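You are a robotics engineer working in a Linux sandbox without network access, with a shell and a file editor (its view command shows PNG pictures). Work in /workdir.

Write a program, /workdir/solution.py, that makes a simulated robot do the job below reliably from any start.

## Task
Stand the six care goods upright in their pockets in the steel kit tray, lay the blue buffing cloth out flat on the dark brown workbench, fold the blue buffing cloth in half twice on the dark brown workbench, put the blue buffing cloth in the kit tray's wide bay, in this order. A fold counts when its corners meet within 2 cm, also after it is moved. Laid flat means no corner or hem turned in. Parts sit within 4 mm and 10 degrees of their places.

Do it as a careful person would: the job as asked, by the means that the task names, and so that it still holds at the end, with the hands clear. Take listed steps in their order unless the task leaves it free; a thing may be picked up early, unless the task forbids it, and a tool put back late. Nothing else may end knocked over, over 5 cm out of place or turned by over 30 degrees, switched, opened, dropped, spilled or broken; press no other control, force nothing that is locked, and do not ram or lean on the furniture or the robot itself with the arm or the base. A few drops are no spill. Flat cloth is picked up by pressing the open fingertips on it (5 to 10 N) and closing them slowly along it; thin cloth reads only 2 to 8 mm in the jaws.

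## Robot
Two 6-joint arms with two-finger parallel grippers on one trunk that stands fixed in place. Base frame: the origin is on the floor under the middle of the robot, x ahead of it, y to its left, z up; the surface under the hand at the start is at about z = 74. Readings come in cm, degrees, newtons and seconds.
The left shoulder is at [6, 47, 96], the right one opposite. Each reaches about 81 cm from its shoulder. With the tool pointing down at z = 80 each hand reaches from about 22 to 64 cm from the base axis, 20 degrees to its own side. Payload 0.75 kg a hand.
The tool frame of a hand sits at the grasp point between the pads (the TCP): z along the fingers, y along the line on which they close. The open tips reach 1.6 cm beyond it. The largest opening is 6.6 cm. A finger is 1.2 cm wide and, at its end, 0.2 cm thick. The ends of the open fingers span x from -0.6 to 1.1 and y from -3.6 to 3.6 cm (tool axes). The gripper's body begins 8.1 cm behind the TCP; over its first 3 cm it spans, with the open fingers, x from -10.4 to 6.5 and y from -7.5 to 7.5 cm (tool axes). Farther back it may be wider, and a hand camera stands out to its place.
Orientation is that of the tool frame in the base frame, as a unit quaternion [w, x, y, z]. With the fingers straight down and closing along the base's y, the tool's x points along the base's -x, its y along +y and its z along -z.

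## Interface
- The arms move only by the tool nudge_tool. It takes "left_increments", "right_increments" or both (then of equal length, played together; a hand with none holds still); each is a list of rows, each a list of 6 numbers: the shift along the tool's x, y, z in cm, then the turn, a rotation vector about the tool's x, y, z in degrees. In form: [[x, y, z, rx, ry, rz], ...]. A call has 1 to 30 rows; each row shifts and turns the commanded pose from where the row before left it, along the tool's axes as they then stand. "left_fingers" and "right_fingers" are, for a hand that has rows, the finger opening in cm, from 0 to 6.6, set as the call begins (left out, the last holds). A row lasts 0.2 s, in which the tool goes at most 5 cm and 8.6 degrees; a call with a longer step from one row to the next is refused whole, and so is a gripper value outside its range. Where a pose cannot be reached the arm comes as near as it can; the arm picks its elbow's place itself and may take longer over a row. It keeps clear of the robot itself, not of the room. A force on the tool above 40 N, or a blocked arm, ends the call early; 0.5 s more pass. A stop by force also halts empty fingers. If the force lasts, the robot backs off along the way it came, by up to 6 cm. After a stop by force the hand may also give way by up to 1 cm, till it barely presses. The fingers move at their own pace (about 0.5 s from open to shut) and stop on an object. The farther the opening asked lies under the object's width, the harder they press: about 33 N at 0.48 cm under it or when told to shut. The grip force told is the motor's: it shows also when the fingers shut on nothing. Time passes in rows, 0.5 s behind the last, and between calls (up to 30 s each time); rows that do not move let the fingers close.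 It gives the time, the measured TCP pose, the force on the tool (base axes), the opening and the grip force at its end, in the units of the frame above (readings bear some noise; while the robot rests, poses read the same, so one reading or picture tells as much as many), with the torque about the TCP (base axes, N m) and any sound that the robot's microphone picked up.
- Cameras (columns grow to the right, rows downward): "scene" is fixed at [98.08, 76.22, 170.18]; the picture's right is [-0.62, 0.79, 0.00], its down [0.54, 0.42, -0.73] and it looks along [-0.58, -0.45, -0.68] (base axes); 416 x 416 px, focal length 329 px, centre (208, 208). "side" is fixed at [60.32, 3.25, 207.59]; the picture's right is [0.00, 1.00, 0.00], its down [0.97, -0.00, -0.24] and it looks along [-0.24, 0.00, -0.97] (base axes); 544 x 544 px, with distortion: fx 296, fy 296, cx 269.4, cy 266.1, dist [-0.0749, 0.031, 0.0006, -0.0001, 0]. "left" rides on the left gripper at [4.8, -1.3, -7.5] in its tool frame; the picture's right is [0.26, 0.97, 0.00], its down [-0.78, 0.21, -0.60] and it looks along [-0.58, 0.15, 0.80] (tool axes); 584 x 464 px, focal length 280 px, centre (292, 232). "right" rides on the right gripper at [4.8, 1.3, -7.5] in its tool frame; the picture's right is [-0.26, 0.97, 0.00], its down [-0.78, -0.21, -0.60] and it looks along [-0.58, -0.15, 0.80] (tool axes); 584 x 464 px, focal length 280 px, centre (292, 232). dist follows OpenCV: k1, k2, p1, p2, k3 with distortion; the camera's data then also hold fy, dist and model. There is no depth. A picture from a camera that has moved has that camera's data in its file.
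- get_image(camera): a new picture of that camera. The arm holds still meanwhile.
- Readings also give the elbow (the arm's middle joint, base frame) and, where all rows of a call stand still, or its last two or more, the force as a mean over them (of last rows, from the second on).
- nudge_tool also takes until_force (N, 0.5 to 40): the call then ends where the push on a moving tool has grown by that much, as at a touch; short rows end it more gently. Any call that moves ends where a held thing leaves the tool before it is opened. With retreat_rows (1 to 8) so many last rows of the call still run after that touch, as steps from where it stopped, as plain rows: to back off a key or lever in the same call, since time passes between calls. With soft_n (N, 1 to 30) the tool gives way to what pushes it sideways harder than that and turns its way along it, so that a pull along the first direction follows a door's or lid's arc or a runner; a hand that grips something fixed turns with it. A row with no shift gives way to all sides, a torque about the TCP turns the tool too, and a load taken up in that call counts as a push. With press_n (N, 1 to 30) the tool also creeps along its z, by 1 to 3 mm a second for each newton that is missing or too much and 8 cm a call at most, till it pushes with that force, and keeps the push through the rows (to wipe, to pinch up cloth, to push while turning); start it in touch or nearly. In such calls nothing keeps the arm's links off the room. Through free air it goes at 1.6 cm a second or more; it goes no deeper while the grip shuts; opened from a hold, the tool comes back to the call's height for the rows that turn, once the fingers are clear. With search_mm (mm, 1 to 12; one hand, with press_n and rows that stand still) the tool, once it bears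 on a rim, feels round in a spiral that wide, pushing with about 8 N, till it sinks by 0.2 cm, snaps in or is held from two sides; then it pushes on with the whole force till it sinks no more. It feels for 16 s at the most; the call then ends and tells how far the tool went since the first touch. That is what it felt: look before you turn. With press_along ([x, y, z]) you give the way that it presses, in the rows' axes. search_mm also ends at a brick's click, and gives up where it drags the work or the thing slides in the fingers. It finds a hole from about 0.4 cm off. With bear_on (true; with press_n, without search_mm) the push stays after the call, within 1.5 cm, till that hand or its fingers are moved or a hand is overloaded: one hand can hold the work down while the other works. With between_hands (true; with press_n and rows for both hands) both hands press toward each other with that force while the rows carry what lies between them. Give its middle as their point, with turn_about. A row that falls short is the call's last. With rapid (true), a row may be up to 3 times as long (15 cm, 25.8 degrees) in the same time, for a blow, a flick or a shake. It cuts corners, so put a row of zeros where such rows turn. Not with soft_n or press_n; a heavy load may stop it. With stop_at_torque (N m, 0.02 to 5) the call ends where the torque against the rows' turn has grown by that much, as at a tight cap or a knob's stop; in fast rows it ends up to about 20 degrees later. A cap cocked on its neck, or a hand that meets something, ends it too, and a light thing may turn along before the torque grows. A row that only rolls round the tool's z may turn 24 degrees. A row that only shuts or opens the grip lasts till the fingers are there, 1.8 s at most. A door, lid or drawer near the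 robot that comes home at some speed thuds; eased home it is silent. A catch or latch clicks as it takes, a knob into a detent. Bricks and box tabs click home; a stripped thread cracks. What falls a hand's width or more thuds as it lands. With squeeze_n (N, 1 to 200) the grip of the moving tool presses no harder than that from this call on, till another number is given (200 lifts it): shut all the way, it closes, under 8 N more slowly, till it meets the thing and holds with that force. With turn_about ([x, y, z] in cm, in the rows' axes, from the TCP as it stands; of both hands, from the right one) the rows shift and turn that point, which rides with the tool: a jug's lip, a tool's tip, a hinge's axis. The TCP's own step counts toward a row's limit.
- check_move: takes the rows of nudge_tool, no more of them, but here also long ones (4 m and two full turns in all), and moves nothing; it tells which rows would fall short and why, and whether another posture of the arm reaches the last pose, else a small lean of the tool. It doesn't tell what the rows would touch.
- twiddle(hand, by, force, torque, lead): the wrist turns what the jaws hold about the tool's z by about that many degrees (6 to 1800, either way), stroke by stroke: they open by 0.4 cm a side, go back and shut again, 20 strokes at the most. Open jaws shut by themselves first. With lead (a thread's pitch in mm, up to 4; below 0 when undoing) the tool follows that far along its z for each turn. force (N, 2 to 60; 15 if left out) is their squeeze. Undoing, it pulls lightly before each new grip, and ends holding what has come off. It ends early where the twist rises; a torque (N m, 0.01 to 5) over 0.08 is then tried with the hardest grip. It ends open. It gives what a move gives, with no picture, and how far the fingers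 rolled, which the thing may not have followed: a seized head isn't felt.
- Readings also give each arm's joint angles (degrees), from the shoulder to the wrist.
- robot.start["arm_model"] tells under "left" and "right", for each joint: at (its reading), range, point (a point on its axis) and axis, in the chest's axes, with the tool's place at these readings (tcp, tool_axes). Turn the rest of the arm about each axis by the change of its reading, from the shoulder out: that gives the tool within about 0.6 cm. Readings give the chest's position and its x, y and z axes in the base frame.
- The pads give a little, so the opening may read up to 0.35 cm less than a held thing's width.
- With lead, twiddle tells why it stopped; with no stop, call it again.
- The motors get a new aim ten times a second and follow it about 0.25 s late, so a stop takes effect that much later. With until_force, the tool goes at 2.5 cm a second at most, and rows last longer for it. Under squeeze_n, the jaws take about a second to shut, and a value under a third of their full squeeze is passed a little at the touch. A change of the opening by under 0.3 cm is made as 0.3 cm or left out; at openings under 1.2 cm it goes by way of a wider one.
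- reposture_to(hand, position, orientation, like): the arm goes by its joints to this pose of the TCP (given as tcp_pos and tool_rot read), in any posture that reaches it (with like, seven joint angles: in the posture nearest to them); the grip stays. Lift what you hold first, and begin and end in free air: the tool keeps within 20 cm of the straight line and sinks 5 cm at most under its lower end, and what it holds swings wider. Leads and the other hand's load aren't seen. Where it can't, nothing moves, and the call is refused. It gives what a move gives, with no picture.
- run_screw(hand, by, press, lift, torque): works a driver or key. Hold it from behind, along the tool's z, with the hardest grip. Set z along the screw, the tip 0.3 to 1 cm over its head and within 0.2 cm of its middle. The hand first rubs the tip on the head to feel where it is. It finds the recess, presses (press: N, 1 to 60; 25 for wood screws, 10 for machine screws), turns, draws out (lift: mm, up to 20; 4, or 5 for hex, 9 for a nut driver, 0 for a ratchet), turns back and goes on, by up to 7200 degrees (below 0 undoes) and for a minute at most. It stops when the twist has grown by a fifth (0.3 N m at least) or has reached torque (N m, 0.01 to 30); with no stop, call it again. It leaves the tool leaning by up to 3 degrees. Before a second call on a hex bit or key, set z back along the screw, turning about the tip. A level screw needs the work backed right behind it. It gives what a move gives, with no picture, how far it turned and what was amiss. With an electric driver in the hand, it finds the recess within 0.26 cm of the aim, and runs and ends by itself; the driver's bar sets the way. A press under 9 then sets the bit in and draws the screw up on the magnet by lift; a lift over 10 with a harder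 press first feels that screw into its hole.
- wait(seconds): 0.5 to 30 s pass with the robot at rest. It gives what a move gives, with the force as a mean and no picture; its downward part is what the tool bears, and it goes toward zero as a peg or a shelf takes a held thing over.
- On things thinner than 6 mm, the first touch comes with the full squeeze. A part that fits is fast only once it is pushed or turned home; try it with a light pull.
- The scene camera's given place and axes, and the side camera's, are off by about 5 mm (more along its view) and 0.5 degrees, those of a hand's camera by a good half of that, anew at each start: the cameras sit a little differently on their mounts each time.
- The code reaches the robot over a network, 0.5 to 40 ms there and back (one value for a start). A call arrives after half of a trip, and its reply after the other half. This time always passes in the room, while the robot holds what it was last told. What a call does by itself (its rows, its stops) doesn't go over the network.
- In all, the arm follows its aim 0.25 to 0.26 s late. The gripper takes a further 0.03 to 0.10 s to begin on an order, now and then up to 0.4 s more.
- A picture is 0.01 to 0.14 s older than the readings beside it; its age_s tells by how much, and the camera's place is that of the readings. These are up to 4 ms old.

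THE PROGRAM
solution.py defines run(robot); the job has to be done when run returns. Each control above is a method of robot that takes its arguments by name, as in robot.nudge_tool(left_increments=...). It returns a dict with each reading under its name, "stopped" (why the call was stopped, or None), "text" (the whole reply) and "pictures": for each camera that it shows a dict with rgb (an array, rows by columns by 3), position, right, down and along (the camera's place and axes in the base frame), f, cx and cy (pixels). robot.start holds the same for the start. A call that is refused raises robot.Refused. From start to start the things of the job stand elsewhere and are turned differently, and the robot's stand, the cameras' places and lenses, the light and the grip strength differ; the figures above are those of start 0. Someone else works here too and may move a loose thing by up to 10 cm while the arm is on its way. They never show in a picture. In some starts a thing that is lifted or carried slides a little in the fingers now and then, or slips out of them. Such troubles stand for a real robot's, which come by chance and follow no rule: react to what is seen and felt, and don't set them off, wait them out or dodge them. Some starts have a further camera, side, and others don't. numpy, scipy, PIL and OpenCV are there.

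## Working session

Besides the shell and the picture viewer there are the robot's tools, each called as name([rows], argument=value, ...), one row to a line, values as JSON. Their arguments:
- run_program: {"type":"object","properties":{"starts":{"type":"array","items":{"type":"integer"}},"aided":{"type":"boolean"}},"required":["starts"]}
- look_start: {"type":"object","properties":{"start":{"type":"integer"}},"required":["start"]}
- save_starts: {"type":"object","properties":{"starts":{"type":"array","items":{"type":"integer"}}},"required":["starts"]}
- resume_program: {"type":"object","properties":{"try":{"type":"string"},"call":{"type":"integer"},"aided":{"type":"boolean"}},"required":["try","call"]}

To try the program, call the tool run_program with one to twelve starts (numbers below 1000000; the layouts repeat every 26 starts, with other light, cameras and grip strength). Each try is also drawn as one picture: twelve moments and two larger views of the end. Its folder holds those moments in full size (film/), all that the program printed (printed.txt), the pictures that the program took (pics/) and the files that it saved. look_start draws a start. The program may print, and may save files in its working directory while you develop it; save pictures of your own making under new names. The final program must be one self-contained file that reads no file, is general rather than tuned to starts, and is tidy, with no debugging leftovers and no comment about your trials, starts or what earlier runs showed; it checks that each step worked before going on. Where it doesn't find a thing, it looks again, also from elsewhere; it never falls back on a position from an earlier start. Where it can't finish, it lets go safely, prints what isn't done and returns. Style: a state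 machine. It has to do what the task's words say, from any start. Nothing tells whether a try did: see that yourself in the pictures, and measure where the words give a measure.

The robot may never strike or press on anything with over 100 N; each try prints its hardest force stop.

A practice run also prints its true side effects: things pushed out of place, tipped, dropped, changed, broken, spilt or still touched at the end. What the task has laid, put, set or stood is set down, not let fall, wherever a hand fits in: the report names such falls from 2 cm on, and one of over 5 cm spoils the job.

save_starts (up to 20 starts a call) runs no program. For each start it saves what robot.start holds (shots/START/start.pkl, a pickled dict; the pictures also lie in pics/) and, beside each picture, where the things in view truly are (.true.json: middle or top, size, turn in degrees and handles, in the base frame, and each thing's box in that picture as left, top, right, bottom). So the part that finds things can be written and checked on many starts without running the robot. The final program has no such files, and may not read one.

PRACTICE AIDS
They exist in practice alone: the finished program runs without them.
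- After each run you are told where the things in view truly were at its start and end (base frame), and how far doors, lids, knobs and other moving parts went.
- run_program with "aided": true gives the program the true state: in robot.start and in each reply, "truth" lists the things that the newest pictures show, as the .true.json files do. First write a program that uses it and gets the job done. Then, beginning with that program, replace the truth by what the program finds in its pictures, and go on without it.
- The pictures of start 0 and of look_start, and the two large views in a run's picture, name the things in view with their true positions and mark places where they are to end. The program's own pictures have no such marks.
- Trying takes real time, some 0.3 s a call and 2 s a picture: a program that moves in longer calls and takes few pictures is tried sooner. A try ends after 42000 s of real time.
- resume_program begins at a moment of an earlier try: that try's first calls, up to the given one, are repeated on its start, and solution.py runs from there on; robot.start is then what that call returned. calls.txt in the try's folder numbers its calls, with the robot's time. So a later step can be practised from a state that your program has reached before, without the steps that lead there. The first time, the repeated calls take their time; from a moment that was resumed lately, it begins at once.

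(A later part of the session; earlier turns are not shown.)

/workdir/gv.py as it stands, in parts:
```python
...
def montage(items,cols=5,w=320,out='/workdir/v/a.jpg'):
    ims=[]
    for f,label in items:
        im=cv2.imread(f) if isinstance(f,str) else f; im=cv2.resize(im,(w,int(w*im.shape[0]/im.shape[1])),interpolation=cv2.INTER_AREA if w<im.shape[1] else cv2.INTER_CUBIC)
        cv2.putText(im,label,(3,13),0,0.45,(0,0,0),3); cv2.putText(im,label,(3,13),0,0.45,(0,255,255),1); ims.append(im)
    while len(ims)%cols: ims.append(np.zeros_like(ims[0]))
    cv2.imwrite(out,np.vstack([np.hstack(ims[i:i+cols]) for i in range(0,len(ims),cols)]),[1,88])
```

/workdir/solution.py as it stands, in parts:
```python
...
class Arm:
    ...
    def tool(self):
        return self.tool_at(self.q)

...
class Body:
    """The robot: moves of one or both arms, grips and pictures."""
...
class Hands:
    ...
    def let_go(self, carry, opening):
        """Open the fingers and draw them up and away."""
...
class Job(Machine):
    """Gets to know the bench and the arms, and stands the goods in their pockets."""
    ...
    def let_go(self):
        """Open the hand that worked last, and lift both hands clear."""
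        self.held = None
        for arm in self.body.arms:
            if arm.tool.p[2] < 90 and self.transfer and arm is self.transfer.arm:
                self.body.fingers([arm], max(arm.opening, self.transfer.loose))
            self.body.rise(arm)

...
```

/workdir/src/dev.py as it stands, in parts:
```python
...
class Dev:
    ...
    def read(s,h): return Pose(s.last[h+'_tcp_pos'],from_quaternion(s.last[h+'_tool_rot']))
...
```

```bash
cd /workdir && cp bak/solution_final.py solution.py && rm -f limit.txt && tail -14 solution.py && python3 - <<'E'
from gv import *
items=[]
for s in (1008,1011,1015,1007,1013):
    fs=sorted(glob.glob('/workdir/runs/221_start%d/film/*.png'%s)); items.append((cv2.resize(cv2.imread(fs[-1]),(520,520)),str(s)))
montage(items,3,520)
E
```

```text
def run(robot):
    goods = Job(robot)
    goods.run(goods.wake)
    cloth_undone = CLOTH_STEPS
    if goods.calibrated(goods.right) and all(thing.pocket is not None for thing in goods.world.things):
        goods.run(goods.make_way)
        cloth = ClothJob(goods)
        cloth.run(cloth.chart_bench)
        cloth_undone = cloth.undone()
        goods.run(goods.tidy_up)
    goods.run(goods.withdraw)
    undone = goods.undone() + cloth_undone
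    print("Not done: %s." % "; ".join(undone) if undone else "The job is done.")
```

```bash
cd /workdir && cat >> solution.py <<'E'


class _Cut(BaseException):
    pass


def run(robot):
    end = float(open("/workdir/limit.txt").read())
    began, send = time.monotonic(), Body.send

    def limited(self, *args, **options):
        if time.time() > end or time.monotonic() - began > 360:
            raise _Cut()
        return send(self, *args, **options)
    Body.send = limited
    robot.start["pictures"] = {name: robot.get_image(camera=name)["pictures"][name] for name in ("scene", "left", "right")}
    job = Job(robot)
    arm = min(job.body.arms, key=lambda arm: arm.tool.p[2])
    print("opening", arm.side, arm.opening, arm.tool.p)
    job.transfer = type("T", (), dict(arm=arm, loose=5.5))
    job.let_go()
    print("let go", arm.opening, arm.tool.p)
    job.transfer = None
    try:
        job.run(job.wake)
    except _Cut:
        print("Test cut short.")
E
echo $(( $(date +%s) + 420 )) > limit.txt
```

```text
(no output)
```

resume_program(try="221_start1012", call=48)

```text
start 1012: the program ran to its end; ended at 582 s after 341 calls; force stops 0; side effects: none; picture: runs/224_start1012/film.png
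truly, at the start (base frame, cm): steel kit tray middle [32.7, 21.2, 75.4], turned 94.0 degrees; polish bottle middle [65.9, 4.4, 78.4], turned 145.0 degrees; wax jar middle [55.1, 22.5, 76.0], turned 0.0 degrees; buffing bar middle [65.5, 19.4, 77.1], turned -86.0 degrees; buffing bar middle [50.4, 12.0, 77.1], turned 24.0 degrees; scouring block middle [61.9, -16.1, 76.3], turned 90.0 degrees; hand brush middle [52.9, -13.1, 76.5], turned -100.0 degrees; blue buffing cloth middle [40.1, -21.0, 76.4], its own corners [[41.5, -27.6, 74.2], [52.3, -26.6, 74.1], [43.6, -25.3, 79.9], [31.8, -11.6, 74.1]], 20% lying open; dark brown workbench top [50.0, -40.5, 74.0], turned -90.0 degrees; kit tray's wide bay top [32.4, 24.6, 74.4], turned 94.0 degrees
truly, at the end (base frame, cm): steel kit tray middle [32.6, 21.2, 75.4], turned 94.0 degrees; polish bottle middle [42.6, 12.4, 78.8], turned 117.0 degrees; wax jar middle [37.3, 11.9, 76.4], turned 2.0 degrees; buffing bar middle [31.9, 13.4, 77.5], turned -86.0 degrees; buffing bar middle [32.1, 9.6, 77.5], turned 4.0 degrees; scouring block middle [61.9, -16.1, 76.3], turned 90.0 degrees; hand brush middle [23.5, 11.1, 76.9], turned -86.0 degrees; blue buffing cloth middle [40.1, -21.0, 76.4], its own corners [[41.5, -27.6, 74.2], [52.3, -26.6, 74.1], [43.6, -25.3, 79.9], [31.8, -11.6, 74.1]], 20% lying open; dark brown workbench top [50.0, -40.5, 74.0], turned -90.0 degrees; kit tray's wide bay top [32.4, 24.7, 74.4], turned 94.0 degrees; polishing cloth middle [49.3, -78.2, 74.1], its own corners [[40.4, -71.0, 74.2], [42.1, -86.7, 74.1], [57.8, -85.2, 74.1], [56.1, -69.6, 74.1]], 100% lying open
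opening left 6.61 [55.11999719 21.97000765 80.91001234]
let go 6.61 [55.75997409 21.6100259  87.83002762]
  108 s  wake
  110 s  find_tray
  115 s  calibrate_left
  153 s  survey
  192 s  calibrate_right
  230 s  choose
  230 s  approach
Trouble: the jar is not where it was seen
  235 s  back_off
  237 s  survey
  273 s  choose
  273 s  approach
Trouble: the jar is not where it was seen
  280 s  back_off
  282 s  survey
  318 s  choose
  318 s  approach
  325 s  grip
  333 s  carry
  336 s  seat
  344 s  release
  351 s  choose
  351 s  approach
  354 s  grip
  361 s  carry
  365 s  seat
  375 s  release
  382 s  choose
  382 s  approach
  385 s  grip
  396 s  carry
  399 s  set_down
  403 s  release
  407 s  choose
  407 s  approach
  411 s  grip
  420 s  carry
  425 s  seat
  435 s  release
  443 s  choose
  443 s  approach
  446 s  grip
  457 s  carry
  462 s  set_down
  466 s  release
  470 s  choose
  470 s  approach
  475 s  grip
  484 s  carry
  488 s  seat
  496 s  release
  504 s  choose
  504 s  approach
  514 s  grip
  524 s  carry
  529 s  set_down
  532 s  release
  536 s  choose
  536 s  approach
  549 s  grip
  556 s  carry
  559 s  seat
  569 s  release
  577 s  choose
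  577 s  approach
Test cut short.
```

```bash
cd /workdir && cp bak/solution_final.py solution.py && rm -f limit.txt; cat runs/221_*/printed.txt | grep Trouble | sed 's/[0-9.]\+/N/g' | cut -c1-90 | sort | uniq -c | sort -rn | head -14; for s in runs/221_*; do grep -B1 "left the tool" $s/printed.txt | grep " s  " | awk '{print $3}'; done | sort | uniq -c
```

```text
     92 Trouble: N is not a number from N to N
     15 Trouble: the cloth does not lie as it was seen
      4 Trouble: the fingers, at N cm, do not hold all the layers
      4 Trouble: the brush is not where it was seen
      3 Trouble: the jar is not under the hand
      2 Trouble: the left hand does not reach the cloth
      2 Trouble: the brush does not sit in its pocket
      2 Trouble: stopped in row N (left hand): the held thing left the tool; the commanded pose is
      1 Trouble: the right hand does not get hold of the cloth
      1 Trouble: the left hand does not get hold of the cloth
      1 Trouble: the left hand cannot carry the brush there
      1 Trouble: the hand cannot go there
      1 Trouble: the fingers did not close on the bar
      1 Trouble: the cloth has left the fingers
      1 grip
      2 turn_over
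```

View /workdir/v/a.jpg

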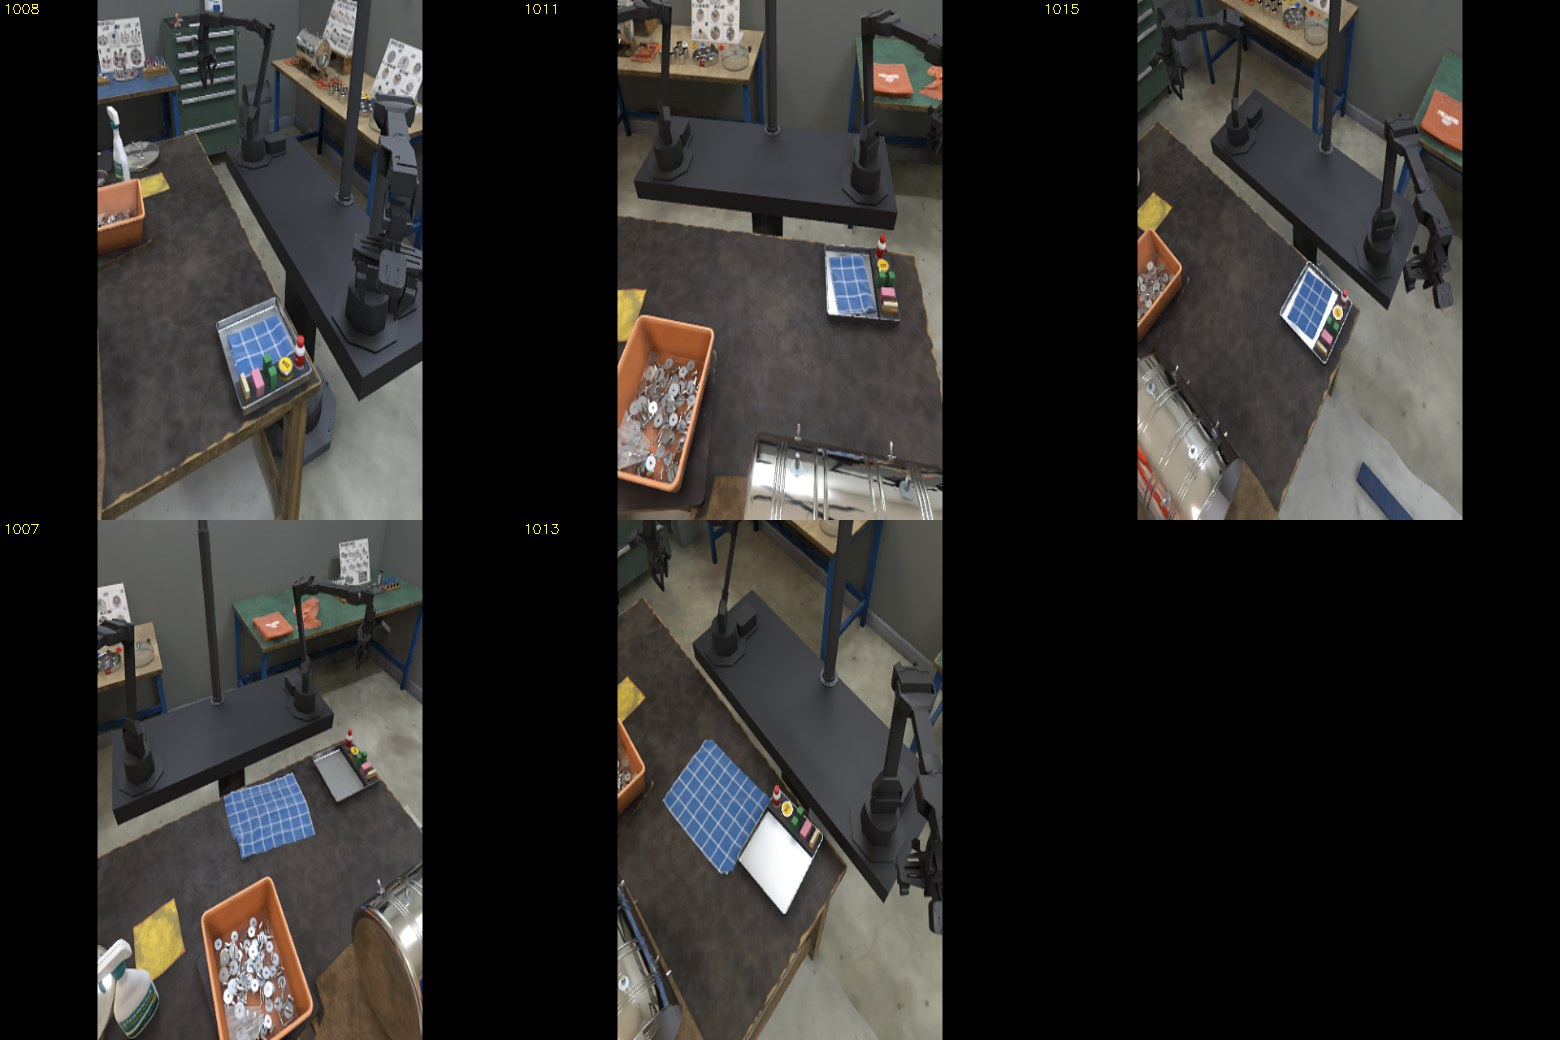

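```bash
cd /workdir && python3 strip.py && cmp solution.py bak/solution_final.py && echo same; grep -nE "open\(|truth|_Cut|limit\.txt|pickle|import os|#D" solution.py | head; python3 -c "import solution; print(solution.PATIENCE, solution.LAYINGS)"; cat runs/221_*/printed.txt | grep Trouble | grep -iE "left the|slip|force|blocked" | sed 's/[0-9.]\+/N/g' | cut -c1-80 | sort | uniq -c; A=1 B=0.2 W=1 timeout 90 python3 -u sim.py 9 | tail -2 | cut -c1-120; cmp solution.py bak/solution_final.py && echo final-in-place
```

```text
3794 lines; longest 158 ; over 140: 26
same
37500.0 600
      2 Trouble: stopped in row N (left hand): the held thing left the tool; the command
      1 Trouble: stopped in row N (right hand): the held thing left the tool; the comman
      1 Trouble: the cloth has left the fingers
The four corners lie within 0.1 cm.
END 0 {'laying': 6, ('grooming', 4): 1, ('grooming', 5): 1, ('first fold', 5): 1, ('second fold', 5): 1, ('stow', 5): 1}
final-in-place
```

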